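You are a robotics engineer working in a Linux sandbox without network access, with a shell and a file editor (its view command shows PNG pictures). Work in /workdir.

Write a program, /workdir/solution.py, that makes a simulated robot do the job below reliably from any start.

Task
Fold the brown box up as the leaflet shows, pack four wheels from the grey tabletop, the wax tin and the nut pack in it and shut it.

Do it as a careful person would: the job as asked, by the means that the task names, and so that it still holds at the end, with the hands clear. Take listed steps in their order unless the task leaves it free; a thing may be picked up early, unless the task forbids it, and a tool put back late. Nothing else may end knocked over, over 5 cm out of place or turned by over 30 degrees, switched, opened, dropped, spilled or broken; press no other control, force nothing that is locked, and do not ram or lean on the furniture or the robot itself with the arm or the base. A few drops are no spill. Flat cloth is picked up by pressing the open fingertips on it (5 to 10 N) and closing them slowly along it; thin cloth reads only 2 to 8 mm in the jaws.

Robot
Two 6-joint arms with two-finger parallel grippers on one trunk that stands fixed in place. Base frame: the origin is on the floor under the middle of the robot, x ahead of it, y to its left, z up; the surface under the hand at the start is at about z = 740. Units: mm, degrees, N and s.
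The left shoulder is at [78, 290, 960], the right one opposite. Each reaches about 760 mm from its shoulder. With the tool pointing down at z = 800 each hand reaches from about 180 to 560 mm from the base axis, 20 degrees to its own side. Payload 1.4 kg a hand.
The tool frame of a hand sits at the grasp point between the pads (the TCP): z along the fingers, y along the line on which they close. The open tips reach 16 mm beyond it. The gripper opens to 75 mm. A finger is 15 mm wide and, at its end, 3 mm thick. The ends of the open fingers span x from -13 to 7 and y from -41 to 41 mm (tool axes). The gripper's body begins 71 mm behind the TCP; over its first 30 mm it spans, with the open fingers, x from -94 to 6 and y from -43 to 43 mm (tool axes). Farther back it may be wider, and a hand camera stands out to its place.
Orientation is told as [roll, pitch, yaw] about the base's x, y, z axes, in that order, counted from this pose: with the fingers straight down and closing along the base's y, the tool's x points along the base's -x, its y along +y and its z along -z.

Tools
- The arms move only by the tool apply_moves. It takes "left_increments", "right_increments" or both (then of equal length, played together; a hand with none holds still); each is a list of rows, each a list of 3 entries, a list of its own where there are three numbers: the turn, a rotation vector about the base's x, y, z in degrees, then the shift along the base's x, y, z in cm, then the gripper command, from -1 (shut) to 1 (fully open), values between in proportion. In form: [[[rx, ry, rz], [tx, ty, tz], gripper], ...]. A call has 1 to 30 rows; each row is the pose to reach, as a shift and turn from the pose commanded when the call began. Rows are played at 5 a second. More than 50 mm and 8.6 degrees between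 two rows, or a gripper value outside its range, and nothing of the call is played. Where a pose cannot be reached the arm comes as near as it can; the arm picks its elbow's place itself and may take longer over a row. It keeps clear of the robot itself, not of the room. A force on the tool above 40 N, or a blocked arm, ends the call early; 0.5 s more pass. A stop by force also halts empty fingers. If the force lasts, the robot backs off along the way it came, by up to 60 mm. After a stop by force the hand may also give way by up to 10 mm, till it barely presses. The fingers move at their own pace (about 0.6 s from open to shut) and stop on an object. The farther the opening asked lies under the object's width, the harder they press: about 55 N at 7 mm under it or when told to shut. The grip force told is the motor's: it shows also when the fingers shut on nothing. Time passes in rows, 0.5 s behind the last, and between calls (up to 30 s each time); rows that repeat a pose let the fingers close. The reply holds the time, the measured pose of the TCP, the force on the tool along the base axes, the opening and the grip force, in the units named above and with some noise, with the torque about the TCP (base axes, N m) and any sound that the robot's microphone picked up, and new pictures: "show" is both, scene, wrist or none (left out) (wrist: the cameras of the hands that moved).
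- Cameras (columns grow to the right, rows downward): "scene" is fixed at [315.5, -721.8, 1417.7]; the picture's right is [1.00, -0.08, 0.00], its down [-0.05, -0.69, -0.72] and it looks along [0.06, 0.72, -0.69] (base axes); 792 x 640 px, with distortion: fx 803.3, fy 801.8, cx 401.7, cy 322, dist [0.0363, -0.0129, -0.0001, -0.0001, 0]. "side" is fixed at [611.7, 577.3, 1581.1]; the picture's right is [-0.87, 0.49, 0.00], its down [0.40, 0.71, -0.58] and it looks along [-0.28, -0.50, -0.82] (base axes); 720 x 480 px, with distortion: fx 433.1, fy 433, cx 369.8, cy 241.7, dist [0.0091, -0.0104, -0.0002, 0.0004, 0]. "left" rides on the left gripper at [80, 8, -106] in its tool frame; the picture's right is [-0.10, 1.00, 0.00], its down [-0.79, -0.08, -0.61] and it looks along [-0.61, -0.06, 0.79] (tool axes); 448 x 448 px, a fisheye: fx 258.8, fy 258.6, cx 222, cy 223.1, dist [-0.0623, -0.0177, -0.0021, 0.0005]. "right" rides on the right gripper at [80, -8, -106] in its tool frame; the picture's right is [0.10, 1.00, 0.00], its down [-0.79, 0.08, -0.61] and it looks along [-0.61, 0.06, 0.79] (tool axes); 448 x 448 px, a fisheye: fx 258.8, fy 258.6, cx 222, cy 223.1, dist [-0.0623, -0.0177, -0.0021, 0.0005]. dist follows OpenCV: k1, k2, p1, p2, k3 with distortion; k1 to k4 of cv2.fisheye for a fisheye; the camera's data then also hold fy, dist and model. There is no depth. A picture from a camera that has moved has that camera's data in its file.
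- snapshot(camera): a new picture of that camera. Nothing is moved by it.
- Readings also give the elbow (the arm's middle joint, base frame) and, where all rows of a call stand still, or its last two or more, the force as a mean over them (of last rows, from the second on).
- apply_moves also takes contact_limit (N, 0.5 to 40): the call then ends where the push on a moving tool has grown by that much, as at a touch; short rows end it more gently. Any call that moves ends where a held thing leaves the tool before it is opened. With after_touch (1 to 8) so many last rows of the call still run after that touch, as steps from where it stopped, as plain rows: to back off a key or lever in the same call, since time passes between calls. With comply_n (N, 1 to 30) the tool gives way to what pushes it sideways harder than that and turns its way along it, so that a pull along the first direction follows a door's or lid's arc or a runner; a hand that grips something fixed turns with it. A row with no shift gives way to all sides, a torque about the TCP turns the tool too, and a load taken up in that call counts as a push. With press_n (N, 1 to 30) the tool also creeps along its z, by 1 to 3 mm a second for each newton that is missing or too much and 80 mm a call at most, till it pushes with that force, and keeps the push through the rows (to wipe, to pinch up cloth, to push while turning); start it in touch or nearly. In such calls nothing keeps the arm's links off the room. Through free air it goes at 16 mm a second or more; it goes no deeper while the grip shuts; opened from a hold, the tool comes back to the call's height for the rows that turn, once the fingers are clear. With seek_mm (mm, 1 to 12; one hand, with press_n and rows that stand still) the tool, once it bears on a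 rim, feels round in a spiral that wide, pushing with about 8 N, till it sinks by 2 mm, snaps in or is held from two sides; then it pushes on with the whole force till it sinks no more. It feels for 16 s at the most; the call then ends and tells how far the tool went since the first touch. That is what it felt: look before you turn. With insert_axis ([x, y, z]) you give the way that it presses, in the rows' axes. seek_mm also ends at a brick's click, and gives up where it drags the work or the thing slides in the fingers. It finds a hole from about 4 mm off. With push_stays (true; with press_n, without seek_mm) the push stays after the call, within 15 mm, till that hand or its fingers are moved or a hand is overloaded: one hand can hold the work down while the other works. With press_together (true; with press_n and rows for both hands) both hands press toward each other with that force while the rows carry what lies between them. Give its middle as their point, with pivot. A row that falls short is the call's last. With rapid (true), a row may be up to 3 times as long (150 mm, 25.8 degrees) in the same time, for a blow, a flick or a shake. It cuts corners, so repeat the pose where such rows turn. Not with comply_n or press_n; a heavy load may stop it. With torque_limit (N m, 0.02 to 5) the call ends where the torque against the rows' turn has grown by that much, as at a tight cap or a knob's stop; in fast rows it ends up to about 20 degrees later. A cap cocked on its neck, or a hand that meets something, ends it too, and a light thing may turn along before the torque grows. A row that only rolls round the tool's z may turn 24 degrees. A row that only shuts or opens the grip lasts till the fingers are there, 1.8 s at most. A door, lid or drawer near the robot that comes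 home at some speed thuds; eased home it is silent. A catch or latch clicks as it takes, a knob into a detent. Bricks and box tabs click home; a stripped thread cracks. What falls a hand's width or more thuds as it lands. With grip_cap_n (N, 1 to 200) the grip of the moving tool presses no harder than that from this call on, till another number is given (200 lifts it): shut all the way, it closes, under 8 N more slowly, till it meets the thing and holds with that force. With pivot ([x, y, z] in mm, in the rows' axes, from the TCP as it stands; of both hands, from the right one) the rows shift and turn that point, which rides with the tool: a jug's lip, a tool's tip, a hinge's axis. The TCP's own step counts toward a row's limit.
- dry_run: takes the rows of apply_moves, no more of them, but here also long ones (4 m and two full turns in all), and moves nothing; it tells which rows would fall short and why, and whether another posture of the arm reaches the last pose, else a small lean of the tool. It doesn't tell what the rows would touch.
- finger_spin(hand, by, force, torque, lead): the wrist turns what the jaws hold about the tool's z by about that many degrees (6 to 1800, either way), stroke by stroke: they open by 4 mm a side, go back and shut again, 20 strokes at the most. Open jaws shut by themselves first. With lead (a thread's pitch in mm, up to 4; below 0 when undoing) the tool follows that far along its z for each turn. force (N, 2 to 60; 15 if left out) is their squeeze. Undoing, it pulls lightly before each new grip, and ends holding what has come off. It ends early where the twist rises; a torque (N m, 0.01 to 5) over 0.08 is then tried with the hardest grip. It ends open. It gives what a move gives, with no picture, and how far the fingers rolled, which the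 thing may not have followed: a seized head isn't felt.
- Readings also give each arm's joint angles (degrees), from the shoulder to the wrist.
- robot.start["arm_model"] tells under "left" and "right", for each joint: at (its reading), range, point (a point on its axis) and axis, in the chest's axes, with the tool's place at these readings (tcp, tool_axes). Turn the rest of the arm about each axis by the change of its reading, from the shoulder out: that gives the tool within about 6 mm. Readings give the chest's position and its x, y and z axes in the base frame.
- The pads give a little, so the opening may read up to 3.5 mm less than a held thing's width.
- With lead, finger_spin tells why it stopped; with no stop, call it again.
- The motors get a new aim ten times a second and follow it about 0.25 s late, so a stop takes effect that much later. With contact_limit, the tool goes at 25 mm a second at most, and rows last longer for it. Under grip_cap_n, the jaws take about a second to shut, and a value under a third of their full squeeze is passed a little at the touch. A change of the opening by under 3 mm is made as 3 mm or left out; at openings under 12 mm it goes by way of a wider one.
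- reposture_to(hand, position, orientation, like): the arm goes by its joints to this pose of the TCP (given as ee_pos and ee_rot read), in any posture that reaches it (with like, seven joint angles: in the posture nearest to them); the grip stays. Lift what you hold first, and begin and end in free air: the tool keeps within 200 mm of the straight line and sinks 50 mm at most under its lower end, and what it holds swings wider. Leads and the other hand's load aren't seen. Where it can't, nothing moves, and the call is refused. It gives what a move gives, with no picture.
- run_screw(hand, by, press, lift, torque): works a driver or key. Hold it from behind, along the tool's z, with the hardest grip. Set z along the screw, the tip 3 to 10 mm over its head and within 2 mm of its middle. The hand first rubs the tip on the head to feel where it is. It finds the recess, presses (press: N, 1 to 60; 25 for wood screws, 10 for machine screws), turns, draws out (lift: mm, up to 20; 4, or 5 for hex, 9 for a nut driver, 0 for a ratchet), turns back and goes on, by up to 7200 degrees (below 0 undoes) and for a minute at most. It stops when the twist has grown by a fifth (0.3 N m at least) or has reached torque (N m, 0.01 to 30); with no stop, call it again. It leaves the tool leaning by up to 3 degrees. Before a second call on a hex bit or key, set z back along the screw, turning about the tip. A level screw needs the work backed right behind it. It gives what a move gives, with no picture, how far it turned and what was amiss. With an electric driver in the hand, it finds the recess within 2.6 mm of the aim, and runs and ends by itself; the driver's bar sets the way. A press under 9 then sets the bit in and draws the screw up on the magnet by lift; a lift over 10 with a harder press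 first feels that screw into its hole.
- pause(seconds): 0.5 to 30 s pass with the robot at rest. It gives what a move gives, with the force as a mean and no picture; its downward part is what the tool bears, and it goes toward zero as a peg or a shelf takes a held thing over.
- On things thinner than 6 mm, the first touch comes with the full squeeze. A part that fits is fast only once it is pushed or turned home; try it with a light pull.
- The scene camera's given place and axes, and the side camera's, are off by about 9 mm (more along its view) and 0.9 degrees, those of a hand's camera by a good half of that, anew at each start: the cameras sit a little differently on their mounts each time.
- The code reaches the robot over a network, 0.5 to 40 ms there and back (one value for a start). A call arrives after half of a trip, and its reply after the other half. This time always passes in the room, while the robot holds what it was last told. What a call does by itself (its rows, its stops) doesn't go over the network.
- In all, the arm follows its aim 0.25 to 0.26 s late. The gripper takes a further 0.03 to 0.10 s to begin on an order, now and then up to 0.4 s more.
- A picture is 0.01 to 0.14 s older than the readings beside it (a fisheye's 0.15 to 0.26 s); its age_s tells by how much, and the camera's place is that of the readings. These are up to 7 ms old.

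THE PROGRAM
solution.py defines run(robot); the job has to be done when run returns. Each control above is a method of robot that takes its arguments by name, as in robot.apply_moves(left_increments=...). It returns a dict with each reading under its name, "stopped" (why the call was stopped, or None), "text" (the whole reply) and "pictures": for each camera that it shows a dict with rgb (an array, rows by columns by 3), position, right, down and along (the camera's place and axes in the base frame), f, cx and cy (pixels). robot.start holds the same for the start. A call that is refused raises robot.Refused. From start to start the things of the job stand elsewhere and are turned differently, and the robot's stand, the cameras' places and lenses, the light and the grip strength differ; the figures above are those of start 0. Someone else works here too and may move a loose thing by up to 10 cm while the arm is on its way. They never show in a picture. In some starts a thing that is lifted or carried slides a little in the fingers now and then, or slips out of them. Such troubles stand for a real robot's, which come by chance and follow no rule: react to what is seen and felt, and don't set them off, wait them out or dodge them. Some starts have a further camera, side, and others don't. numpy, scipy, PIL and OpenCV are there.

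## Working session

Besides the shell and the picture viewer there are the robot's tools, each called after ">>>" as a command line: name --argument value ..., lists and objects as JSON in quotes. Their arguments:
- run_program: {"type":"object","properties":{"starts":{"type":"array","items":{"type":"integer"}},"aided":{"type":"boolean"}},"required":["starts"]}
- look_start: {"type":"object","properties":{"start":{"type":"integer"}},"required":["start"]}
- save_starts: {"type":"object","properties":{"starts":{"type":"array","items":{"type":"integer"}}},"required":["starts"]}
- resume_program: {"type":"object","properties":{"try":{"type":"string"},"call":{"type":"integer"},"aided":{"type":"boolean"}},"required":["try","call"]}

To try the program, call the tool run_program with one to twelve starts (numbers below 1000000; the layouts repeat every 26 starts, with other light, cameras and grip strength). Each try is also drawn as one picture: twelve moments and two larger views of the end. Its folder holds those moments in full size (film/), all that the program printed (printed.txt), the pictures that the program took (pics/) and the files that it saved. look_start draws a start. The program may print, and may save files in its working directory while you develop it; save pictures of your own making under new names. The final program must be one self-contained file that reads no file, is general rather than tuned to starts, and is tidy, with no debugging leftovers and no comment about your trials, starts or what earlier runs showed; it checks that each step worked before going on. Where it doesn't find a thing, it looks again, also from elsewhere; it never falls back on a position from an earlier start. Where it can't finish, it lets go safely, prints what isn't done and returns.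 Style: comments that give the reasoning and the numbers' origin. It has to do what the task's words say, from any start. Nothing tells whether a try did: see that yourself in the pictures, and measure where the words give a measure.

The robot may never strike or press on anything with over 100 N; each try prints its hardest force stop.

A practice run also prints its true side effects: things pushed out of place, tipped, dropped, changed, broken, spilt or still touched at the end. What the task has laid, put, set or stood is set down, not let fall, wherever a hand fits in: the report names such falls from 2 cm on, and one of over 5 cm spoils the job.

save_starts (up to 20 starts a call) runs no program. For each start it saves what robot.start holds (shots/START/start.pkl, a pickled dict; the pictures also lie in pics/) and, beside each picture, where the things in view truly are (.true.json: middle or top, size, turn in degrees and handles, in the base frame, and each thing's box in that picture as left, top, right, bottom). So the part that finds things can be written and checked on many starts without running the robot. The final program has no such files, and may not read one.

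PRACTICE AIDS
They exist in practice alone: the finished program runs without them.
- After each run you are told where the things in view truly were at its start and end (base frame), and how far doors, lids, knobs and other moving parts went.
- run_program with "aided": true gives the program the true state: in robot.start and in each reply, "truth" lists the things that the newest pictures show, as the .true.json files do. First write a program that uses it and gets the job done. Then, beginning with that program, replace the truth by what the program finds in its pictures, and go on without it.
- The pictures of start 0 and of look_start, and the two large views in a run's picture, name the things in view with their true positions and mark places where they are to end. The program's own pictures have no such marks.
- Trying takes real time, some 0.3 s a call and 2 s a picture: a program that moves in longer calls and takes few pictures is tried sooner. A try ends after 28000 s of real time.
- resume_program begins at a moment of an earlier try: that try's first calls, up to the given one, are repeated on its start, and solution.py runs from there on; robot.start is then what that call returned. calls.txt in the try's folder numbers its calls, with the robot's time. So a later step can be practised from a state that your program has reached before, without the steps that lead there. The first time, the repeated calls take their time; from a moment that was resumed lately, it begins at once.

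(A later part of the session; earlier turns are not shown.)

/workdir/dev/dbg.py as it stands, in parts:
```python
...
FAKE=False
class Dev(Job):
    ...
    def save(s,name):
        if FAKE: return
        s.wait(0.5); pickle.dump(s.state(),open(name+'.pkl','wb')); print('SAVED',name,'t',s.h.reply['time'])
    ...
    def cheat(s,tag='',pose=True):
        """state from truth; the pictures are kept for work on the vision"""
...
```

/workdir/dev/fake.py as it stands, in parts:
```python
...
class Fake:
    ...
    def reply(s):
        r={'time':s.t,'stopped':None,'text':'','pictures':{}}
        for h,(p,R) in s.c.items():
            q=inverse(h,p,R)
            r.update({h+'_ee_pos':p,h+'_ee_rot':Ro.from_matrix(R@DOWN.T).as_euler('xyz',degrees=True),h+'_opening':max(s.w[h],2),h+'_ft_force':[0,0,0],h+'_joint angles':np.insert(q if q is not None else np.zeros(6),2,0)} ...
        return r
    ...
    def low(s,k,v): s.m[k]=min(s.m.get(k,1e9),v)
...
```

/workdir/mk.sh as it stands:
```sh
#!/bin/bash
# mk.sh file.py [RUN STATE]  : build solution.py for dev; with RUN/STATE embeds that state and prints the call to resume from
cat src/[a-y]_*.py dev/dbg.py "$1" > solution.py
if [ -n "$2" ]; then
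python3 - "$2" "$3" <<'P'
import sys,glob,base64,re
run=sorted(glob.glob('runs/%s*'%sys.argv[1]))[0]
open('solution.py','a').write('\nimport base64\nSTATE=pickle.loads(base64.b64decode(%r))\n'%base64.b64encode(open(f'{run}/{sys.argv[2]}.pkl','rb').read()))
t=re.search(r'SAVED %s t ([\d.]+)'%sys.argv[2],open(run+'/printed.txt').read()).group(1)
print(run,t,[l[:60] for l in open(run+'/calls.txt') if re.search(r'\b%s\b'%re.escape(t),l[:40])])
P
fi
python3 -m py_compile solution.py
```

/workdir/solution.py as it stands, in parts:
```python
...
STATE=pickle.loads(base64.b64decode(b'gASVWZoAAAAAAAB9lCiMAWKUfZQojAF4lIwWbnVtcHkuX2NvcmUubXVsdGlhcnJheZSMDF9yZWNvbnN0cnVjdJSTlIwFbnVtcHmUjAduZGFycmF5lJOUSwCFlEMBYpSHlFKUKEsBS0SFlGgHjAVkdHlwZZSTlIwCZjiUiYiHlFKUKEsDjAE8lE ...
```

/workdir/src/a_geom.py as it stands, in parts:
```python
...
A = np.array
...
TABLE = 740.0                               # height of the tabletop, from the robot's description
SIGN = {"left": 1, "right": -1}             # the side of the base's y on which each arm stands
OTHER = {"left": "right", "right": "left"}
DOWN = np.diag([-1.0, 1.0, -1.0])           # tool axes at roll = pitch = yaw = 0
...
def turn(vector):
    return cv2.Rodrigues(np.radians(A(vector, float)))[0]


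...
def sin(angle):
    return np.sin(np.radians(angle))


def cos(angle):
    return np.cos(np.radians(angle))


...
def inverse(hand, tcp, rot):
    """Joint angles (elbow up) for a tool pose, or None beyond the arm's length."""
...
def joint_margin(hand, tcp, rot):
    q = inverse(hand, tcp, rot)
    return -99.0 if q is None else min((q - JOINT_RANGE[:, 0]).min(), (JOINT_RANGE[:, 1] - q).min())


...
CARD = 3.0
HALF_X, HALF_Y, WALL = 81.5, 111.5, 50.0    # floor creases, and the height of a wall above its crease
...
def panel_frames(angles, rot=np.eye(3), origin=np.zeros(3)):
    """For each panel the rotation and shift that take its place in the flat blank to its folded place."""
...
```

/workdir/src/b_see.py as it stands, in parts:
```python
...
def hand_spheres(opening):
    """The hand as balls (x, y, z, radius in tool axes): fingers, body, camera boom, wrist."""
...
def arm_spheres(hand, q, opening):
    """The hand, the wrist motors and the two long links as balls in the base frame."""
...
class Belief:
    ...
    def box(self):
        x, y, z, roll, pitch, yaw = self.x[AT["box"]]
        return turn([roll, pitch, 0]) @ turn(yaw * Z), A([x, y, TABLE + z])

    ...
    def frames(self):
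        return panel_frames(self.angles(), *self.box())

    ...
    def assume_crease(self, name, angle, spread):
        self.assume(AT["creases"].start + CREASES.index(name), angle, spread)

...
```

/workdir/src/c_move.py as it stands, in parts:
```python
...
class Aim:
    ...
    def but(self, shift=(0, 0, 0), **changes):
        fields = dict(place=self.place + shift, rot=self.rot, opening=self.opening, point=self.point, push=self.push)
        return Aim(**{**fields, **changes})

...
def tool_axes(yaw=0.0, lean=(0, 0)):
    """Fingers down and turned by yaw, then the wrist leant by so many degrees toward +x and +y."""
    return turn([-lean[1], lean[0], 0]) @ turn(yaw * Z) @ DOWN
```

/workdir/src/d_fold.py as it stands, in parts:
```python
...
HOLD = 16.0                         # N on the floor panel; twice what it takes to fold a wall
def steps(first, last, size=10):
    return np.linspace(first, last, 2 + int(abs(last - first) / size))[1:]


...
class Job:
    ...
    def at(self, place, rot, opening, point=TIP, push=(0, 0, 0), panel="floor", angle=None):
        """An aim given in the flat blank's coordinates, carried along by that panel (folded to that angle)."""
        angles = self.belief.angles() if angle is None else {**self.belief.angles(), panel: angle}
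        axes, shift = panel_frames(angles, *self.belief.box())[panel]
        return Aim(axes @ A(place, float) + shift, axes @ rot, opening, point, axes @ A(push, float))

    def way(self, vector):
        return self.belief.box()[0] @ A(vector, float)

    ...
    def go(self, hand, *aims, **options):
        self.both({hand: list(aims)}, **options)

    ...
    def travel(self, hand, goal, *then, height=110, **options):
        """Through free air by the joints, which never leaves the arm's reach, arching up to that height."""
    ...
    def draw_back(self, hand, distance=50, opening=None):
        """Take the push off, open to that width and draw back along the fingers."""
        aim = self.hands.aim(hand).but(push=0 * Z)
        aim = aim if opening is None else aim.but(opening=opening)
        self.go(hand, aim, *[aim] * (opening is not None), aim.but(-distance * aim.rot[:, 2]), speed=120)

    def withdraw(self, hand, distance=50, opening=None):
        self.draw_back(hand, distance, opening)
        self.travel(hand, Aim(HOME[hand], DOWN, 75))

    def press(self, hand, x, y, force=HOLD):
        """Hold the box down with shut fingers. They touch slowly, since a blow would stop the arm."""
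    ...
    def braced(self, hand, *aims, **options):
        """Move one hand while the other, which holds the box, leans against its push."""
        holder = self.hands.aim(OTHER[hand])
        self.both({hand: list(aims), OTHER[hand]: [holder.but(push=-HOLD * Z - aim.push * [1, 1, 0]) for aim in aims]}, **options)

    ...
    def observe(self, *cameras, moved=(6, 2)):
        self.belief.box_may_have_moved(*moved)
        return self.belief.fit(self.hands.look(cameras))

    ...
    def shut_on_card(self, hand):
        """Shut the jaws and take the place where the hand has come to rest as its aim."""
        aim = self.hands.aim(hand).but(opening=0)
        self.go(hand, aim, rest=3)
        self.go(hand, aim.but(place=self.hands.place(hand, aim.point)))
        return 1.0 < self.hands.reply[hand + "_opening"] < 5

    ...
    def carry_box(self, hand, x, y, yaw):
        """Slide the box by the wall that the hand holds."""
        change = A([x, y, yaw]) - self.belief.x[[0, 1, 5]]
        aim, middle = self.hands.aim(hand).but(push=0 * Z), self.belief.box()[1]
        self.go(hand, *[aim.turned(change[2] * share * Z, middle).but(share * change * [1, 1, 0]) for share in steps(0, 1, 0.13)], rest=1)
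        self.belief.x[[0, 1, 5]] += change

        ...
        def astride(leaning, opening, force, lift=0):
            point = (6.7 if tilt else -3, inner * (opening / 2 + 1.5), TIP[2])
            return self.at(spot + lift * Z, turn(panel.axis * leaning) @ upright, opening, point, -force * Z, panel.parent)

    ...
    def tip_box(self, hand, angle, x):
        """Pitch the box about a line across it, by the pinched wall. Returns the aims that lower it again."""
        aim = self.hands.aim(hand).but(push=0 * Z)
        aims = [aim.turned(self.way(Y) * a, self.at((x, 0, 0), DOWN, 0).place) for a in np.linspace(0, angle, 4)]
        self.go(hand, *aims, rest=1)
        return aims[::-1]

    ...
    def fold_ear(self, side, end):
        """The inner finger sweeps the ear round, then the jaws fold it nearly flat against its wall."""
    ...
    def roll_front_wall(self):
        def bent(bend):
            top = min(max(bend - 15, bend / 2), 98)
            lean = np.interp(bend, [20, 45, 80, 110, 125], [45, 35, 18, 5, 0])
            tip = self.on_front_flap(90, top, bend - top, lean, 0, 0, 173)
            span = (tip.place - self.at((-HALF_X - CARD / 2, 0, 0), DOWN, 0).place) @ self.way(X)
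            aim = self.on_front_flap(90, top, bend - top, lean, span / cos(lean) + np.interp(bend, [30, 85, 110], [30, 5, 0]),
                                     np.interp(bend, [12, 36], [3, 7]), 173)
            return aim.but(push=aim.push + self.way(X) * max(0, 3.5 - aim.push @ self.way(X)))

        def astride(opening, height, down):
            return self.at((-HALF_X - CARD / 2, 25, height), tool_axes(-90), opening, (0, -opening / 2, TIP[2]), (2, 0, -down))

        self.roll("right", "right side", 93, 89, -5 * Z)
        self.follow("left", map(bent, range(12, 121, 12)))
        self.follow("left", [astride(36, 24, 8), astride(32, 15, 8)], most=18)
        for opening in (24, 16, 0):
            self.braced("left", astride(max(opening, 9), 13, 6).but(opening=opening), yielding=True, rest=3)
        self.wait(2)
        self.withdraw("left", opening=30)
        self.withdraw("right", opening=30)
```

>>> resume_program --try "runs/040_start24" --call 139 --aided true

```text
start 24: the program ran to its end; ended at 297 s after 44 calls; force stops 0; side effects: none; picture: runs/045_start24/film.png
truly, at the start (base frame, mm): brown box middle [340.0, -43.0, 742.0], turned -83.0 degrees; wheel middle [318.0, 181.0, 754.0], turned -80.0 degrees; brown box inside top [341.0, -42.0, 743.0], turned -83.0 degrees; wheel middle [361.0, 320.0, 754.0], turned -74.0 degrees; wheel middle [463.0, 341.0, 754.0], turned -44.0 degrees; wheel middle [414.0, 187.0, 754.0], turned -52.0 degrees; wax tin middle [570.0, -275.0, 753.0], turned -9.0 degrees; nut pack middle [399.0, -339.0, 751.0], turned -177.0 degrees; brown box front wall middle [234.0, -56.0, 741.0], turned to 0.0 degrees (shut 90.0, open 0.0); brown box wall top middle [206.0, -59.0, 741.0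], turned to 0.0 degrees (shut 90.0, open 0.0); brown box inner wall middle [179.0, -62.0, 741.0], turned to 0.0 degrees (shut 90.0, open 0.0); brown box right front ear middle [250.0, -191.0, 742.0], turned to 0.0 degrees (shut 90.0, open 0.0); brown box right side middle [356.0, -178.0, 742.0], turned to -0.0 degrees (shut 90.0, open 0.0); brown box left front ear middle [216.0, 79.0, 742.0], turned to 0.0 degrees (shut 90.0, open 0.0); brown box left side middle [323.0, 93.0, 742.0], turned to -0.0 degrees (shut 90.0, open 0.0); brown box back wall middle [445.0, -29.0, 742.0], turned to -0.0 degrees (shut 90.0, open 0.0)
truly, at the end (base frame, mm): brown box middle [433.0, -69.0, 741.0], turned -141.0 degrees; wheel middle [318.0, 182.0, 754.0], turned -80.0 degrees; brown box inside top [434.0, -71.0, 743.0], turned -141.0 degrees; wheel middle [361.0, 320.0, 754.0], turned -74.0 degrees; wheel middle [463.0, 341.0, 754.0], turned -44.0 degrees; wheel middle [414.0, 187.0, 754.0], turned -52.0 degrees; wax tin middle [475.0, -387.0, 753.0], turned 86.0 degrees; nut pack middle [399.0, -339.0, 751.0], turned -177.0 degrees; brown box wall top middle [363.0, 16.0, 784.0], turned to 53.0 degrees (shut 90.0, open 0.0); brown box right back ear middle [412.0, -223.0, 766.0], turned to 1.5 degrees (shut 90.0, open 0.0); brown box right lid wing middle [468.0, -312.0, 742.0], turned to 1.1 degrees (shut 90.0, open 0.0); brown box inner wall middle [379.0, -2.0, 793.0], turned to 59.5 degrees (shut 90.0, open 0.0); brown box left front ear middle [448.0, 48.0, 769.0], turned to 83.0 degrees (shut 90.0, open 0.0); brown box front wall middle [372.0, 6.0, 761.0], turned to 52.2 degrees (shut 90.0, open 0.0); brown box right side middle [345.0, -141.0, 766.0], turned to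 84.3 degrees (shut 90.0, open 0.0); brown box right front ear middle [316.0, -60.0, 769.0], turned to 83.2 degrees (shut 90.0, open 0.0)
truly, parts that move: brown box front wall turns from 90 (shut) to 0 (open) degrees: 0 at the start, 0 to 91.3 on the way, 52.2 at the end; brown box wall top turns from 90 (shut) to 0 (open) degrees: 0 at the start, 0 to 95.5 on the way, 53 at the end; brown box inner wall turns from 90 (shut) to 0 (open) degrees: 0 at the start, 0 to 110.2 on the way, 59.5 at the end; brown box right front ear turns from 90 (shut) to 0 (open) degrees: 0 at the start, 0 to 109.6 on the way, 83.2 at the end; brown box right side turns from 90 (shut) to 0 (open) degrees: -0 at the start, -0 to 91.6 on the way, 84.3 at the end; brown box left front ear turns from 90 (shut) to 0 (open) degrees: 0 at the start, 0 to 101.5 on the way, 83 at the end; brown box left side turns from 90 (shut) to 0 (open) degrees: -0 at the start, -0 to 89.9 on the way, 86.4 at the end; brown box back wall turns from 90 (shut) to 0 (open) degrees: -0 at the start, -0 to 0.1 on the way, 0 at the end
=82
17 roll_f:1000 l -41,25,59 d 8,-0,5 F -7,0,3 w49 box=437,-69,741,-51,0 sR=88 I=10 T=64 F=91 feL=99 beR=2 feR=105 sL=84
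18 roll_f:1000 l -41,25,59 d 10,0,5 F -6,-1,4 w49 box=437,-69,741,-51,0 sR=88 I=11 T=65 F=91 feL=99 beR=2 feR=105 sL=84
19 roll_f:1000 l -41,25,59 d 10,0,5 F -2,1,4 w49 box=437,-69,741,-51,0 sR=88 I=11 T=65 F=91 feL=99 beR=2 feR=104 sL=84
20 roll_f:1000 l -41,25,59 d 9,0,5 F -4,1,3 w49 box=437,-69,741,-51,0 sR=88 I=11 T=65 F=91 feL=99 beR=2 feR=102 sL=84
21 roll_f:1000 l -40,25,50 d 6,0,7 F -6,1,6 w46 box=437,-69,741,-51,0 sR=88 I=12 T=71 F=91 feL=99 beR=2 feR=100 sL=86
22 roll_f:1000 l -40,25,50 d 6,0,6 F -5,0,5 w46 box=437,-69,741,-51,0 sR=88 I=12 T=72 F=91 feL=98 beR=2 feR=99 sL=86
23 roll_f:1000 l -40,25,50 d 6,-0,5 F -5,-0,6 w46 box=437,-69,741,-51,0 sR=88 I=12 T=73 F=91 feL=98 beR=2 feR=98 sL=86
24 roll_f:1000 l -40,25,50 d 6,-0,4 F 1,1,6 w46 box=437,-69,741,-51,0 sR=88 I=12 T=75 F=91 feL=98 beR=2 feR=94 sL=87
25 roll_f:1000 l -41,25,42 d 2,0,1 F -5,0,6 w42 box=437,-69,741,-51,0 sR=89 T=88 I=14 F=91 feL=94 beR=2 feR=92 sL=89
26 roll_f:1000 l -44,25,34 d 2,-0,5 F -7,-1,7 w39 box=437,-69,741,-51,0 sR=89 T=91 I=18 F=91 feL=94 beR=2 feR=92 sL=89
27 roll_f:1001 l -83,25,24 d 2,-0,7 F -5,-0,10 w36 box=437,-69,741,-51,0 sR=90 T=93 I=30 F=91 feL=93 beR=2 feR=92 sL=90
28 roll_f:1001 l -83,25,24 d 0,1,-2 F -7,-0,11 w34 box=437,-69,741,-51,0 sR=90 I=44 T=94 F=90 feL=91 beR=2 feR=92 sL=90
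29 roll_f:1001 l -83,25,15 d 1,-1,-4 F -5,0,6 w32 box=437,-70,741,-51,0 sR=90 I=55 F=89 T=95 feL=90 beR=2 feR=91 sL=90
30 roll_f:1003 l -83,25,13 d 2,-1,-2 F 1,0,6 w25 box=437,-70,741,-51,0 sR=90 I=63 F=89 T=96 feL=90 beR=2 feR=91 sL=90
31 roll_f:1003 l -83,25,13 d 5,-0,-2 F -1,0,6 w19 box=437,-70,741,-51,0 sR=89 I=84 F=90 T=82 feL=90 beR=2 feR=90 sL=89
32 roll_f:1003 l -83,25,13 d 3,0,-2 F 1,0,5 w9 box=437,-70,741,-52,0 sR=89 F=90 I=110 T=70 feL=90 beR=2 feR=90 sL=88
33 withdr:792 l -83,25,63 d -3,-2,-6 F -2,0,-1 w30 box=436,-69,741,-51,0 sR=89 I=60 T=54 F=61 feL=86 beR=2 feR=88 sL=86
34 withdr:793 l -314,67,221 d 1,-3,-3 F 1,0,0 w72 box=436,-69,741,-51,0 sR=89 beR=2 feR=87 I=60 F=53 T=53
35 withdr:792 r 30,-118,72 d 2,-1,-4 F 2,3,-3 w30 box=433,-69,741,-51,0 sR=84 beR=2 feR=83 I=60 F=52 T=53
36 withdr:793 r 151,-312,221 d 1,-0,-2 F 2,2,1 w75 box=433,-69,741,-51,0 T=53 beR=2 I=60 feL=83 F=52 sR=84 feR=83
== front box=[433. -69. 741. -51.   0.] T=53.0 I=60.0 feL=83.0 F=52.0 sR=84.0 feR=83.0
   fit [0.9 0.7 0.9] [431.8 -70.7  -1.1 -51.2]
SAVED front t 297.1
```

```bash
cd /workdir && python3 - <<'P'
s=open('src/d_fold.py').read()
a=s.index('''        for opening in (24, 16, 0):''')
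s=s[:a]+'''        for opening in (24, 16, 0):
            self.braced("left", astride(max(opening, 9), 15, 4).but(opening=opening), yielding=True, rest=3)

    def latch(self):
        aim = self.hands.aim("left")
        for cap in (30, 20, 14):
            self.go("left", aim.but(push=-6 * Z), grip_cap_n=cap, rest=5, yielding=True)
            self.go("left", aim.but(push=-28 * Z), rest=5, yielding=True)
        self.go("left", aim.but(push=-6 * Z), grip_cap_n=200, rest=2, yielding=True)
        self.withdraw("left", opening=30)
        self.withdraw("right", opening=30)
'''
open('src/d_fold.py','w').write(s)
P
cat > dev/e6.py <<'E'
def run(robot):
    d=Dev(robot,STATE); d.trace=0
    d.roll_front_wall(); d.save('squeezed'); d.trace=3; d.latch(); d.cheat('front'); d.save('front')
E
./mk.sh dev/e6.py 040 up
```

```text
runs/040_start24 247.1 ['139 247.1 s pause\n']
```

>>> resume_program --try "runs/040_start24" --call 139 --aided true

```text
start 24: the program ran to its end; ended at 312 s after 51 calls; force stops 0; side effects: none; picture: runs/046_start24/film.png
truly, at the start (base frame, mm): brown box middle [340.0, -43.0, 742.0], turned -83.0 degrees; wheel middle [318.0, 181.0, 754.0], turned -80.0 degrees; brown box inside top [341.0, -42.0, 743.0], turned -83.0 degrees; wheel middle [361.0, 320.0, 754.0], turned -74.0 degrees; wheel middle [463.0, 341.0, 754.0], turned -44.0 degrees; wheel middle [414.0, 187.0, 754.0], turned -52.0 degrees; wax tin middle [570.0, -275.0, 753.0], turned -9.0 degrees; nut pack middle [399.0, -339.0, 751.0], turned -177.0 degrees; brown box front wall middle [234.0, -56.0, 741.0], turned to 0.0 degrees (shut 90.0, open 0.0); brown box wall top middle [206.0, -59.0, 741.0], turned to 0.0 degrees (shut 90.0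, open 0.0); brown box inner wall middle [179.0, -62.0, 741.0], turned to 0.0 degrees (shut 90.0, open 0.0); brown box right front ear middle [250.0, -191.0, 742.0], turned to 0.0 degrees (shut 90.0, open 0.0); brown box right side middle [356.0, -178.0, 742.0], turned to -0.0 degrees (shut 90.0, open 0.0); brown box left front ear middle [216.0, 79.0, 742.0], turned to 0.0 degrees (shut 90.0, open 0.0); brown box left side middle [323.0, 93.0, 742.0], turned to -0.0 degrees (shut 90.0, open 0.0); brown box back wall middle [445.0, -29.0, 742.0], turned to -0.0 degrees (shut 90.0, open 0.0)
truly, at the end (base frame, mm): brown box middle [433.0, -68.0, 741.0], turned -141.0 degrees; wheel middle [318.0, 182.0, 754.0], turned -80.0 degrees; brown box inside top [434.0, -70.0, 743.0], turned -141.0 degrees; wheel middle [361.0, 320.0, 754.0], turned -74.0 degrees; wheel middle [463.0, 341.0, 754.0], turned -44.0 degrees; wheel middle [414.0, 187.0, 754.0], turned -52.0 degrees; wax tin middle [475.0, -386.0, 753.0], turned 87.0 degrees; nut pack middle [399.0, -339.0, 751.0], turned -177.0 degrees; brown box right back ear middle [414.0, -221.0, 766.0], turned to 1.5 degrees (shut 90.0, open 0.0); brown box right lid wing middle [470.0, -311.0, 742.0], turned to 1.1 degrees (shut 90.0, open 0.0); brown box wall top middle [383.0, -8.0, 791.0], turned to 80.2 degrees (shut 90.0, open 0.0); brown box left front ear middle [447.0, 45.0, 767.0], turned to 89.6 degrees (shut 90.0, open 0.0); brown box front wall middle [381.0, -5.0, 766.0], turned to 89.5 degrees (shut 90.0, open 0.0); brown box inner wall middle [386.0, -11.0, 768.0], turned to 98.8 degrees (shut 90.0, open 0.0); brown box right side middle [347.0, -139.0, 766.0], turned to 89.0 degrees (shut 90.0, open 0.0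); brown box left side middle [520.0, 3.0, 766.0], turned to 88.7 degrees (shut 90.0, open 0.0)
truly, parts that move: brown box front wall turns from 90 (shut) to 0 (open) degrees: 0 at the start, 0 to 91.3 on the way, 89.5 at the end; brown box wall top turns from 90 (shut) to 0 (open) degrees: 0 at the start, 0 to 93.9 on the way, 80.2 at the end; brown box inner wall turns from 90 (shut) to 0 (open) degrees: 0 at the start, 0 to 111.1 on the way, 98.8 at the end; brown box right front ear turns from 90 (shut) to 0 (open) degrees: 0 at the start, 0 to 109.6 on the way, 89.6 at the end; brown box right side turns from 90 (shut) to 0 (open) degrees: -0 at the start, -0 to 91.6 on the way, 89 at the end; brown box left front ear turns from 90 (shut) to 0 (open) degrees: 0 at the start, 0 to 101.5 on the way, 89.6 at the end; brown box left side turns from 90 (shut) to 0 (open) degrees: -0 at the start, -0 to 89.8 on the way, 88.7 at the end; brown box back wall turns from 90 (shut) to 0 (open) degrees: -0 at the start, -0 to 0.1 on the way, 0 at the end
SAVED squeezed t 279.5
1 latch:1008 l -83,25,15 d 0,0,-4 F 4,1,4 w9 box=436,-69,741,-51,0 sR=89 F=90 I=111 T=69 feL=90 beR=2 feR=90 sL=88
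2 latch:1009 l -83,25,15 d -4,-2,-9 F 1,0,23 w9 box=436,-69,741,-51,0 sR=89 F=90 I=110 T=70 feL=90 beR=2 feR=90 sL=88
3 latch:1008 l -83,25,15 d -0,0,-5 F 1,-0,4 w9 box=436,-69,741,-51,0 sR=89 F=90 I=105 T=75 feL=90 beR=2 feR=90 sL=89
4 latch:1009 l -83,25,15 d -4,-2,-10 F 1,0,22 w9 box=436,-69,741,-51,0 sR=89 F=90 I=101 T=79 feL=90 beR=2 feR=90 sL=89
5 latch:1008 l -83,25,15 d -1,-1,-7 F -3,-1,2 w9 box=436,-69,741,-51,0 sR=89 F=90 I=100 T=80 feL=90 beR=2 feR=90 sL=89
6 latch:1009 l -83,25,15 d -4,-4,-17 F 1,0,20 w9 box=435,-69,741,-51,0 sR=89 F=90 I=100 T=81 feL=90 beR=2 feR=90 sL=89 heard: click, click
7 latch:1010 l -83,25,15 d -2,-3,-12 F -1,0,1 w8 box=435,-69,741,-51,0 sR=89 F=90 I=100 T=81 feL=90 beR=2 feR=90 sL=89
8 withdr:792 l -83,25,65 d -1,-1,-3 F -1,-0,-2 w30 box=435,-69,741,-51,0 sR=89 T=80 I=99 F=90 feL=90 beR=2 feR=90 sL=89
9 withdr:793 l -314,67,221 d 1,-3,-1 F 3,1,2 w75 box=435,-69,741,-51,0 sR=89 beR=2 feR=90 I=99 T=80 F=90
10 withdr:792 r 30,-118,72 d 4,-2,-5 F -3,-1,-1 w30 box=433,-68,741,-51,0 sR=89 beR=2 feR=90 T=80 I=99 F=90
11 withdr:793 r 151,-312,221 d 2,-1,-4 F 2,2,1 w75 box=433,-68,741,-51,0 beR=2 T=80 feL=90 F=90 I=99 sR=89 sL=89
== front box=[433. -68. 741. -51.   0.] T=80.0 feL=90.0 F=90.0 I=99.0 sR=89.0 sL=89.0
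   fit [1.  0.9 1. ] [432.6 -68.5  -1.1 -51.3]
SAVED front t 311.6
```

```bash
cd /workdir
cat > dev/reach.py <<'E'
import glob,itertools
exec(''.join(open(f).read() for f in sorted(glob.glob('src/[a-c]_*.py'))))
np.set_printoptions(precision=0,suppress=True,linewidth=200)
TIP=A([0,0,15.7])
def pose(box,angles,panel,place,rot,point=TIP):
    ax,sh=panel_frames(angles,turn(box[2]*Z),A([box[0],box[1],TABLE]))[panel]
    R=ax@rot; return ax@A(place,float)+sh-R@point,R
def margin(hand,p):
    q=inverse(hand,*p)
    if q is None: return -99
    b=arm_spheres(hand,q,10)[:len(hand_spheres(0))+5]
    body=(np.hypot(np.maximum(b[:,0]-163,0),np.maximum(b[:,2]-850,0))-b[:,3]).min()
    return min(joint_margin(hand,*p),q[2]-25,body)
def wing(side,tilt,flip=False):
    s=SIGN[side]; z=A([-cos(tilt),-s*sin(tilt),0]); x=A([sin(tilt),-s*cos(tilt),0])*(-1 if flip else 1)
    return np.c_[x,np.cross(z,x),z]
if __name__=='__main__':
  for side in SIGN:
    res=[]
    for bx,by,yaw,tilt,B,flip in itertools.product((330,380,430),(-40,20,80),range(-120,1,15),(30,45,60,75),(50,),(0,1)):
        m=min(margin('right',pose((bx,by,yaw),{'back wall':B,side+' lid wing':t},side+' lid wing',(243,SIGN[side]*134,1.5),wing(side,tilt,flip))) for t in (45,80,115,152))
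        res.append((round(m),bx,by,yaw,tilt,flip))
    res.sort(reverse=True); print(side,res[:14])
    for yaw in range(-120,1,15): print('  ',yaw,[r for r in res if r[3]==yaw][:3])
  res=[]
  for bx,by,yaw,t,fl in itertools.product((330,380,430),(-40,20,80),range(-120,1,15),(-30,0,30),(1,-1)):
        z=A([-cos(t),sin(t),0]); x=fl*np.cross(Z,z); R=np.c_[x,np.cross(z,x),z]
        m=min(margin('right',pose((bx,by,yaw),{'back wall':50,'lid flap':a},'lid flap',(305,0,1.5),R)) for a in (30,60,90,125))
        res.append((round(m),bx,by,yaw,t,fl))
  res.sort(reverse=True)
  for yaw in range(-120,1,15): print('flap',yaw,[r for r in res if r[3]==yaw][:3])
E
python3 dev/reach.py
```

```text
left [(28, 330, 80, -120, 30, 0), (24, 330, 20, -120, 30, 0), (20, 380, 80, -120, 30, 0), (17, 380, 20, -120, 30, 0), (16, 330, -40, -120, 30, 0), (13, 380, -40, -120, 30, 0), (9, 430, 80, -120, 30, 0), (9, 330, 80, -105, 30, 0), (8, 330, 20, -105, 30, 0), (7, 430, 20, -120, 30, 0), (7, 330, 80, -120, 45, 0), (6, 330, 20, -120, 45, 0), (5, 330, -40, -105, 30, 0), (3, 430, -40, -120, 30, 0)]
   -120 [(28, 330, 80, -120, 30, 0), (24, 330, 20, -120, 30, 0), (20, 380, 80, -120, 30, 0)]
   -105 [(9, 330, 80, -105, 30, 0), (8, 330, 20, -105, 30, 0), (5, 330, -40, -105, 30, 0)]
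   -90 [(-7, 330, -40, -90, 30, 1), (-15, 330, 20, -90, 30, 1), (-19, 380, 20, -90, 30, 1)]
   -75 [(-99, 430, 80, -75, 75, 1), (-99, 430, 80, -75, 75, 0), (-99, 430, 80, -75, 60, 1)]
   -60 [(-99, 430, 80, -60, 75, 1), (-99, 430, 80, -60, 75, 0), (-99, 430, 80, -60, 60, 1)]
   -45 [(-99, 430, 80, -45, 75, 1), (-99, 430, 80, -45, 75, 0), (-99, 430, 80, -45, 60, 1)]
   -30 [(-99, 430, 80, -30, 75, 1), (-99, 430, 80, -30, 75, 0), (-99, 430, 80, -30, 60, 1)]
   -15 [(-99, 430, 80, -15, 75, 1), (-99, 430, 80, -15, 75, 0), (-99, 430, 80, -15, 60, 1)]
   0 [(-99, 430, 80, 0, 75, 1), (-99, 430, 80, 0, 75, 0), (-99, 430, 80, 0, 60, 1)]
right [(38, 430, 80, -120, 30, 0), (38, 430, 20, -120, 30, 0), (36, 430, -40, -120, 30, 0), (35, 380, 80, -105, 30, 0), (30, 380, 20, -105, 30, 0), (28, 430, 80, -105, 30, 0), (27, 380, 80, -120, 30, 0), (27, 380, 20, -120, 30, 0), (27, 380, -40, -120, 30, 0), (25, 380, 20, -120, 45, 0), (25, 380, -40, -120, 45, 0), (24, 430, 20, -105, 30, 0), (24, 330, 80, -105, 30, 0), (24, 330, 20, -105, 30, 0)]
   -120 [(38, 430, 80, -120, 30, 0), (38, 430, 20, -120, 30, 0), (36, 430, -40, -120, 30, 0)]
   -105 [(35, 380, 80, -105, 30, 0), (30, 380, 20, -105, 30, 0), (28, 430, 80, -105, 30, 0)]
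   -90 [(23, 330, 80, -90, 30, 0), (20, 330, 20, -90, 30, 0), (16, 380, 80, -90, 30, 0)]
   -75 [(6, 330, 80, -75, 30, 0), (6, 330, 20, -75, 30, 0), (-3, 380, 20, -75, 30, 0)]
   -60 [(-3, 330, 20, -60, 30, 1), (-4, 330, -40, -60, 30, 1), (-8, 330, 80, -60, 30, 1)]
   -45 [(-17, 330, -40, -45, 30, 1), (-19, 330, 20, -45, 30, 1), (-25, 330, 80, -45, 30, 1)]
   -30 [(-99, 430, 80, -30, 75, 1), (-99, 430, 80, -30, 75, 0), (-99, 430, 80, -30, 60, 1)]
   -15 [(-99, 430, 80, -15, 75, 1), (-99, 430, 80, -15, 75, 0), (-99, 430, 80, -15, 60, 1)]
   0 [(-99, 430, 80, 0, 75, 1), (-99, 430, 80, 0, 75, 0), (-99, 430, 80, 0, 60, 1)]
flap -120 [(-20, 330, -40, -120, 30, -1), (-24, 380, -40, -120, 30, -1), (-28, 330, -40, -120, 30, 1)]
flap -105 [(-13, 330, -40, -105, 30, -1), (-22, 380, -40, -105, 30, -1), (-23, 330, 20, -105, 30, -1)]
flap -90 [(-17, 430, -40, -90, 30, 1), (-17, 330, -40, -90, 30, 1), (-19, 380, -40, -90, 30, 1)]
flap -75 [(8, 430, -40, -75, 30, 1), (4, 380, -40, -75, 30, 1), (3, 430, 20, -75, 30, 1)]
flap -60 [(23, 430, -40, -60, 30, 1), (18, 430, 20, -60, 30, 1), (18, 380, -40, -60, 30, 1)]
flap -45 [(25, 380, 80, -45, 30, 1), (21, 380, 20, -45, 30, 1), (20, 330, 80, -45, 30, 1)]
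flap -30 [(17, 330, 80, -30, 30, 1), (13, 330, 20, -30, 30, 1), (6, 330, -40, -30, 30, 1)]
flap -15 [(0, 330, -40, -15, 30, -1), (-8, 330, 20, -15, 30, -1), (-15, 330, 80, -15, 30, -1)]
flap 0 [(-99, 430, 80, 0, 30, 1), (-99, 430, 80, 0, 30, -1), (-99, 430, 80, 0, 0, 1)]
```

```bash
cd /workdir && cat > dev/r2.py <<'E'
from reach import *
def best(f,opts): return max((round(f(*o)),o) for o in opts)
for box in itertools.product((320,380),(-30,40),(-120,-105,-90,-75,-60)):
    out=[]
    for side,s in SIGN.items():
        n=side+' lid wing'
        out.append(best(lambda tilt,flip:min(margin('right',pose(box,{'back wall':52,n:t},n,(243,s*134,1.5),wing(side,tilt,flip))) for t in (45,80,120)),[(t,0) for t in(0,15,30,45,60)]+[(t,1) for t in(0,30,45,60)]))
        out.append(best(lambda tilt,flip:margin('right',pose(box,{'back wall':52},'lid',(248,s*85,10),wing(side,tilt,flip))),itertools.product((-20,0,20,45,70),(0,1))))
    def flap(t,fl):
        z=A([-cos(t),sin(t),0]); x=fl*np.cross(Z,z); R=np.c_[x,np.cross(z,x),z]
        return min(margin('right',pose(box,{'back wall':52,'lid flap':a},'lid flap',(305,0,1.5),R)) for a in (40,60,90,120))
    out.append(best(flap,itertools.product((-45,-30,0,30,45,60),(1,-1))))
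    print(box,out)
E
cd dev && sed -i "s#glob.glob('src/#glob.glob('/workdir/src/#" reach.py && python3 r2.py
```

```text
(320, -30, -120) [(35, (15, 0)), (35, (0, 0)), (27, (30, 0)), (17, (-20, 1)), (-21, (60, 1))]
(320, -30, -105) [(24, (15, 0)), (46, (0, 0)), (26, (30, 0)), (33, (-20, 1)), (-14, (30, -1))]
(320, -30, -90) [(8, (15, 0)), (51, (-20, 0)), (17, (30, 0)), (38, (0, 1)), (2, (60, 1))]
(320, -30, -75) [(1, (0, 1)), (48, (-20, 0)), (28, (0, 1)), (39, (20, 1)), (9, (45, 1))]
(320, -30, -60) [(-99, (60, 1)), (28, (-20, 0)), (16, (0, 1)), (34, (45, 1)), (13, (30, 1))]
(320, 40, -120) [(40, (15, 0)), (46, (20, 0)), (27, (30, 0)), (20, (20, 0)), (-29, (45, -1))]
(320, 40, -105) [(37, (0, 0)), (53, (0, 0)), (27, (30, 0)), (33, (-20, 1)), (-23, (60, 1))]
(320, 40, -90) [(18, (0, 0)), (52, (-20, 0)), (26, (30, 0)), (35, (0, 1)), (4, (60, 1))]
(320, 40, -75) [(1, (0, 0)), (51, (-20, 0)), (20, (30, 0)), (36, (0, 1)), (13, (60, 1))]
(320, 40, -60) [(-99, (60, 1)), (35, (-20, 0)), (23, (0, 1)), (46, (20, 1)), (19, (45, 1))]
(380, -30, -120) [(40, (0, 0)), (48, (0, 0)), (31, (30, 0)), (29, (-20, 1)), (-18, (45, -1))]
(380, -30, -105) [(20, (0, 0)), (47, (-20, 0)), (26, (30, 0)), (33, (-20, 1)), (-6, (60, 1))]
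(380, -30, -90) [(3, (0, 0)), (51, (-20, 0)), (20, (30, 0)), (38, (0, 1)), (10, (60, 1))]
(380, -30, -75) [(-99, (60, 1)), (40, (-20, 0)), (25, (0, 1)), (46, (20, 1)), (16, (45, 1))]
(380, -30, -60) [(-99, (60, 1)), (-6, (-20, 0)), (9, (0, 1)), (35, (45, 1)), (19, (30, 1))]
(380, 40, -120) [(43, (0, 0)), (44, (0, 0)), (31, (30, 0)), (28, (-20, 1)), (-31, (45, -1))]
(380, 40, -105) [(34, (0, 0)), (52, (0, 0)), (31, (30, 0)), (46, (-20, 1)), (-20, (45, -1))]
(380, 40, -90) [(15, (0, 0)), (56, (-20, 0)), (27, (15, 0)), (49, (0, 1)), (3, (60, 1))]
(380, 40, -75) [(-9, (0, 1)), (48, (-20, 0)), (13, (0, 1)), (48, (20, 1)), (11, (60, 1))]
(380, 40, -60) [(-99, (60, 1)), (-55, (-20, 1)), (15, (0, 1)), (41, (45, 1)), (22, (45, 1))]
```

```bash
cd /workdir && python3 - <<'P'
s=open('src/d_fold.py').read()
a=s.index('''        for opening in (24, 16, 0):''')
s=s[:a]+'''        for opening in (24, 16, 0):
            self.braced("left", astride(max(opening, 9), 17, 4).but(opening=opening), yielding=True, rest=3)
        aim = self.hands.aim("left")
        self.go("left", aim, grip_cap_n=14, rest=5, yielding=True)
        self.go("left", aim.but(push=-28 * Z), rest=8, yielding=True)
        self.go("left", aim.but(push=-2 * Z), grip_cap_n=200, rest=2, yielding=True)

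    def press_wall_top(self):
        spot = self.at((-HALF_X + CARD, 0, WALL + CARD), DOWN, 0, TIP - 3 * X)
        self.travel("left", spot.but(50 * Z), spot.but(12 * Z))
        self.go("left", spot.but(-3 * Z), speed=20)
        self.go("left", spot.but(push=-26 * Z), rest=15)
        self.withdraw("left")

    # ----- the lid

    def hold_front(self, y=0, yaw=90):
        """The double front wall is a rigid handle for the whole box."""
        grip = self.at((-HALF_X + CARD, y, 16), tool_axes(yaw), 40)
        self.travel("left", grip.but(70 * Z), grip)
        self.shut_on_card("left")
        return 6 < self.hands.reply["left_opening"] < 13

    def bear_down(self, hand):
        """The hand on the front wall presses as if on the floor panel behind it."""
        aim = self.hands.aim(hand)
        spot = aim.place + self.way([45, 0, 0])
        self.go(hand, aim.but(place=spot, point=(spot - aim.tcp) @ aim.rot, push=-HOLD * Z))

    def behind_lid(self, wall, lid, force):
        """The right hand's shut fingers behind the lid's free edge, which rests on their slope while it is low."""
        pitch = max(wall + lid, 53)
        axes, shift = panel_frames({"back wall": wall, "lid": lid})["lid flap"]
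        place = axes @ A([325, -40, 0]) + shift - 25 * A([cos(pitch), 0, sin(pitch)])
        return self.at(place, tool_axes(90, (45, -20)), 0, (-3, 3, TIP[2]), force * axes[:, 2])

    def raise_lid(self):
        lower = self.tip_box("left", -14, -HALF_X)
        under = self.behind_lid(9, 0, 0)
        self.travel("right", under.but(self.way([70, 0, 70])), under.but(self.way([40, 0, 0])))
        self.go("right", under)
        self.go("left", *lower)
        self.bear_down("left")
        arc = [self.behind_lid(wall, min(0.7 * wall, 20), min(wall / 10, 2.2)) for wall in steps(9, 92, 8)]
        self.braced("right", *arc, speed=100, rest=20)
        self.braced("right", *[self.behind_lid(wall, 0, 0) for wall in steps(92, 35)], speed=120)
        self.belief.assume_crease("back wall", 52, 5)
        self.belief.assume_crease("lid", 3, 3)
        self.withdraw("right")

    def fold_wing(self, side):
        s, name, tilt = SIGN[side], side + " lid wing", 10
        along, across = A([-cos(tilt), -s * sin(tilt), 0]), A([sin(tilt), -s * cos(tilt), 0])

        def pinch(angle, opening):
            return self.at((247, s * 132, CARD / 2), np.c_[across, np.cross(along, across), along], opening, (6.7, 0, TIP[2]), panel=name, angle=angle)

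        first = pinch(40, 75)
        self.travel("right", first.but(-90 * first.rot[:, 2]), first, height=280)
        self.go("right", pinch(40, 0), rest=3)
        self.go("right", pinch(70, 0), pinch(40, 0), yielding=True)
        self.go("right", pinch(40, 18), rest=3)
        self.go("right", pinch(40, 0), rest=3)
        self.go("right", *[pinch(angle, 0) for angle in steps(40, 155)], rest=40, yielding=True)
        self.go("right", *[pinch(angle, 0) for angle in steps(155, 88)], yielding=True)
        self.draw_back("right", 90, 30)
        self.belief.assume_crease(name, 87, 4)

    def fold_flap(self, most=120):
        tilt = 40
        along, across = A([-cos(tilt), sin(tilt), 0]), A([-sin(tilt), -cos(tilt), 0])

        def pinch(angle, opening):
            push = -2.2 * self.belief.frames()["lid"][0][:, 2] * np.clip(angle / 25, 0, 1) * (opening == 0)
            aim = self.at((303, -10, CARD / 2), np.c_[across, np.cross(along, across), along], opening, panel="lid flap", angle=angle)
            return aim.but(push=push)

        first = pinch(10, 50)
        self.travel("right", first.but(-70 * first.rot[:, 2]), first, height=280)
        self.go("right", pinch(10, 0), rest=3)
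        self.go("right", *[pinch(angle, 0) for angle in steps(10, most)], rest=10, yielding=True)
        self.go("right", *[pinch(angle, 0).but(push=0 * Z) for angle in steps(most, 0.56 * most)], yielding=True)
        self.draw_back("right", 60, 30)
        self.belief.assume_crease("lid flap", 0.55 * most, 5)
'''
open('src/d_fold.py','w').write(s)
P
cat > dev/e8.py <<'E'
def run(robot):
    d=Dev(robot,STATE); d.trace=1
    d.hold_front(25,-90); d.carry_box('left',350,-55,0); d.withdraw('left',opening=35); d.observe('scene')
    d.press_wall_top(); d.observe('scene')
    for side in ('right','left'):
        d.press(OTHER[side],10,-SIGN[side]*50,10)
        d.fold_ear(side,'back'); d.withdraw(OTHER[side]); d.withdraw(side,0); d.observe('scene')
    d.save('backears')
    d.hold_front(25,-90); d.carry_box('left',345,0,-55); d.draw_back('left',70,35); d.observe('scene')
    d.hold_front(); d.trace=2
    d.raise_lid(); d.cheat('lid'); d.save('lid')
    if not FAKE: return
    d.carry_box('left',380,30,-108); d.bear_down('left')
    d.fold_wing('right'); d.fold_wing('left'); d.withdraw('right',0)
    d.carry_box('left',400,0,-62); d.fold_flap(); d.withdraw('right',0)
E
./mk.sh dev/e8.py 046 front && python3 dev/fake.py
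```

```text
runs/046_start24 311.6 ['190 311.6 s pause\n']
press_wall_top:1013 ['left'] {'body': -1}
withdraw:792 ['left'] {'body': 8}
fold_ear:953 ['left'] {'easel': 2}
fold_ear:954 ['left'] {'easel': 4}Traceback (most recent call last):
  File "/workdir/dev/fake.py", line 44, in <module>
    r=Fake(); sol.run(r); print('fake done, t=%.0f'%r.t)
              ~~~~~~~^^^
  File "solution.py", line 1177, in run
    d.raise_lid(); d.cheat('lid'); d.save('lid')
    ~~~~~~~~~~~^^
  File "solution.py", line 1041, in raise_lid
    self.travel("right", under.but(self.way([70, 0, 70])), under.but(self.way([40, 0, 0])))
    ~~~~~~~~~~~^^^^^^^^^^^^^^^^^^^^^^^^^^^^^^^^^^^^^^^^^^^^^^^^^^^^^^^^^^^^^^^^^^^^^^^^^^^^
  File "solution.py", line 775, in travel
    first, last = self.hands.arms[hand].joints_for(start), self.hands.arms[hand].joints_for(goal)
                                                           ~~~~~~~~~~~~~~~~~~~~~~~~~~~~~~~~^^^^^^
  File "solution.py", line 608, in joints_for
    raise Unfinished(f"the {self.hand} hand does not reach {aim.tcp.round()}")
s.Unfinished: the right hand does not reach [ 530. -346.  834.]
```

```bash
cd /workdir && cat > dev/r2.py <<'E'
from reach import *
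def rod(box,wall,head,y,back=0,up=0,fl=90):
    pitch=max(wall+min(.7*wall,20),53); ax,sh=panel_frames({'back wall':wall,'lid':min(.7*wall,20)})['lid flap']
    p=ax@A([325,y,0])+sh-25*A([cos(pitch),0,sin(pitch)])+[back,0,up]
    return pose(box,{},'floor',p,turn(head*Z)@tool_axes(fl,(48,0)))
for box in itertools.product((320,350,380),(-30,10),(-75,-65,-55)):
    print(box,sorted([(round(min(margin('right',rod(box,w,h,-60,b,u,fl)) for w,b,u in((5,60,60),(5,30,0),(5,0,0),(30,0,0),(60,0,0),(92,0,0)))),h,fl) for h in(0,-15,-30,-45,-60) for fl in(90,-90)])[::-1][:3])
E
cd dev && python3 r2.py
```

```text
(320, -30, -75) [(29, -45, 90), (25, -60, 90), (22, -30, 90)]
(320, -30, -65) [(28, -60, 90), (27, -45, 90), (7, -30, 90)]
(320, -30, -55) [(33, -60, 90), (9, -45, 90), (-50, -30, -90)]
(320, 10, -75) [(32, -45, 90), (30, -30, 90), (26, -60, 90)]
(320, 10, -65) [(36, -45, 90), (30, -60, 90), (16, -30, 90)]
(320, 10, -55) [(35, -60, 90), (20, -45, 90), (-11, -30, 90)]
(350, -30, -75) [(34, -45, 90), (28, -60, 90), (20, -30, 90)]
(350, -30, -65) [(32, -60, 90), (25, -45, 90), (1, -30, 90)]
(350, -30, -55) [(32, -60, 90), (-7, -45, 90), (-50, -30, -90)]
(350, 10, -75) [(37, -45, 90), (31, -60, 90), (29, -30, 90)]
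(350, 10, -65) [(35, -60, 90), (34, -45, 90), (12, -30, 90)]
(350, 10, -55) [(40, -60, 90), (12, -45, 90), (-55, -15, -90)]
(380, -30, -75) [(39, -45, 90), (33, -60, 90), (18, -30, 90)]
(380, -30, -65) [(37, -60, 90), (21, -45, 90), (-49, -15, -90)]
(380, -30, -55) [(26, -60, 90), (-50, -30, -90), (-56, -45, -90)]
(380, 10, -75) [(40, -45, 90), (34, -60, 90), (27, -30, 90)]
(380, 10, -65) [(40, -60, 90), (31, -45, 90), (5, -30, 90)]
(380, 10, -55) [(37, -60, 90), (-53, -60, -90), (-58, -45, -90)]
```

```bash
cd /workdir && python3 - <<'P'
s=open('src/d_fold.py').read()
s=s.replace("A([325, -40, 0]) + shift - 25 *","A([325, -55, 0]) + shift - 22 *").replace("tool_axes(90, (45, -20)), 0, (-3, 3, TIP[2])","turn(-40 * Z) @ tool_axes(90, (48, 0)), 0, (6.7, 1.5, TIP[2])")
s=s.replace("under = self.behind_lid(9, 0, 0)","under = self.behind_lid(7, 0, 0)")
open('src/d_fold.py','w').write(s)
P
sed -i "s/350,-55,0/365,-85,0/; s/345,0,-55/350,0,-55/; s/d.hold_front(); d.trace=2/d.hold_front(); d.carry_box('left',350,0,-68); d.observe('scene'); d.trace=2/" dev/e8.py; ./mk.sh dev/e8.py 046 front && python3 dev/fake.py
```

```text
runs/046_start24 311.6 ['190 311.6 s pause\n']
press_wall_top:1013 ['left'] {'body': 9}
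fold_ear:953 ['left'] {'easel': -9}
fold_ear:954 ['left'] {'easel': -10}
fold_wing:1060 ['right'] {'joint': 1}
fake done, t=236
```

```bash
cd /workdir && cat > dev/e8.py <<'E'
def run(robot):
    d=Dev(robot,STATE); d.trace=1
    d.press_wall_top(); d.observe('scene'); d.trace=0
    d.hold_front(25,-90); d.carry_box('left',345,-85,0); d.withdraw('left',opening=35); d.observe('scene')
    for side in ('right','left'):
        d.press(OTHER[side],10,-SIGN[side]*50,10)
        d.fold_ear(side,'back'); d.withdraw(OTHER[side]); d.withdraw(side,0); d.observe('scene')
    d.save('backears')
    d.hold_front(25,-90); d.carry_box('left',350,10,-50); d.draw_back('left',70,35); d.observe('scene')
    d.hold_front(); d.carry_box('left',350,20,-68); d.observe('scene'); d.trace=2
    d.raise_lid(); d.cheat('lid'); d.save('lid')
E
./mk.sh dev/e8.py 046 front && python3 dev/fake.py
```

```text
runs/046_start24 311.6 ['190 311.6 s pause\n']
fake done, t=141
```

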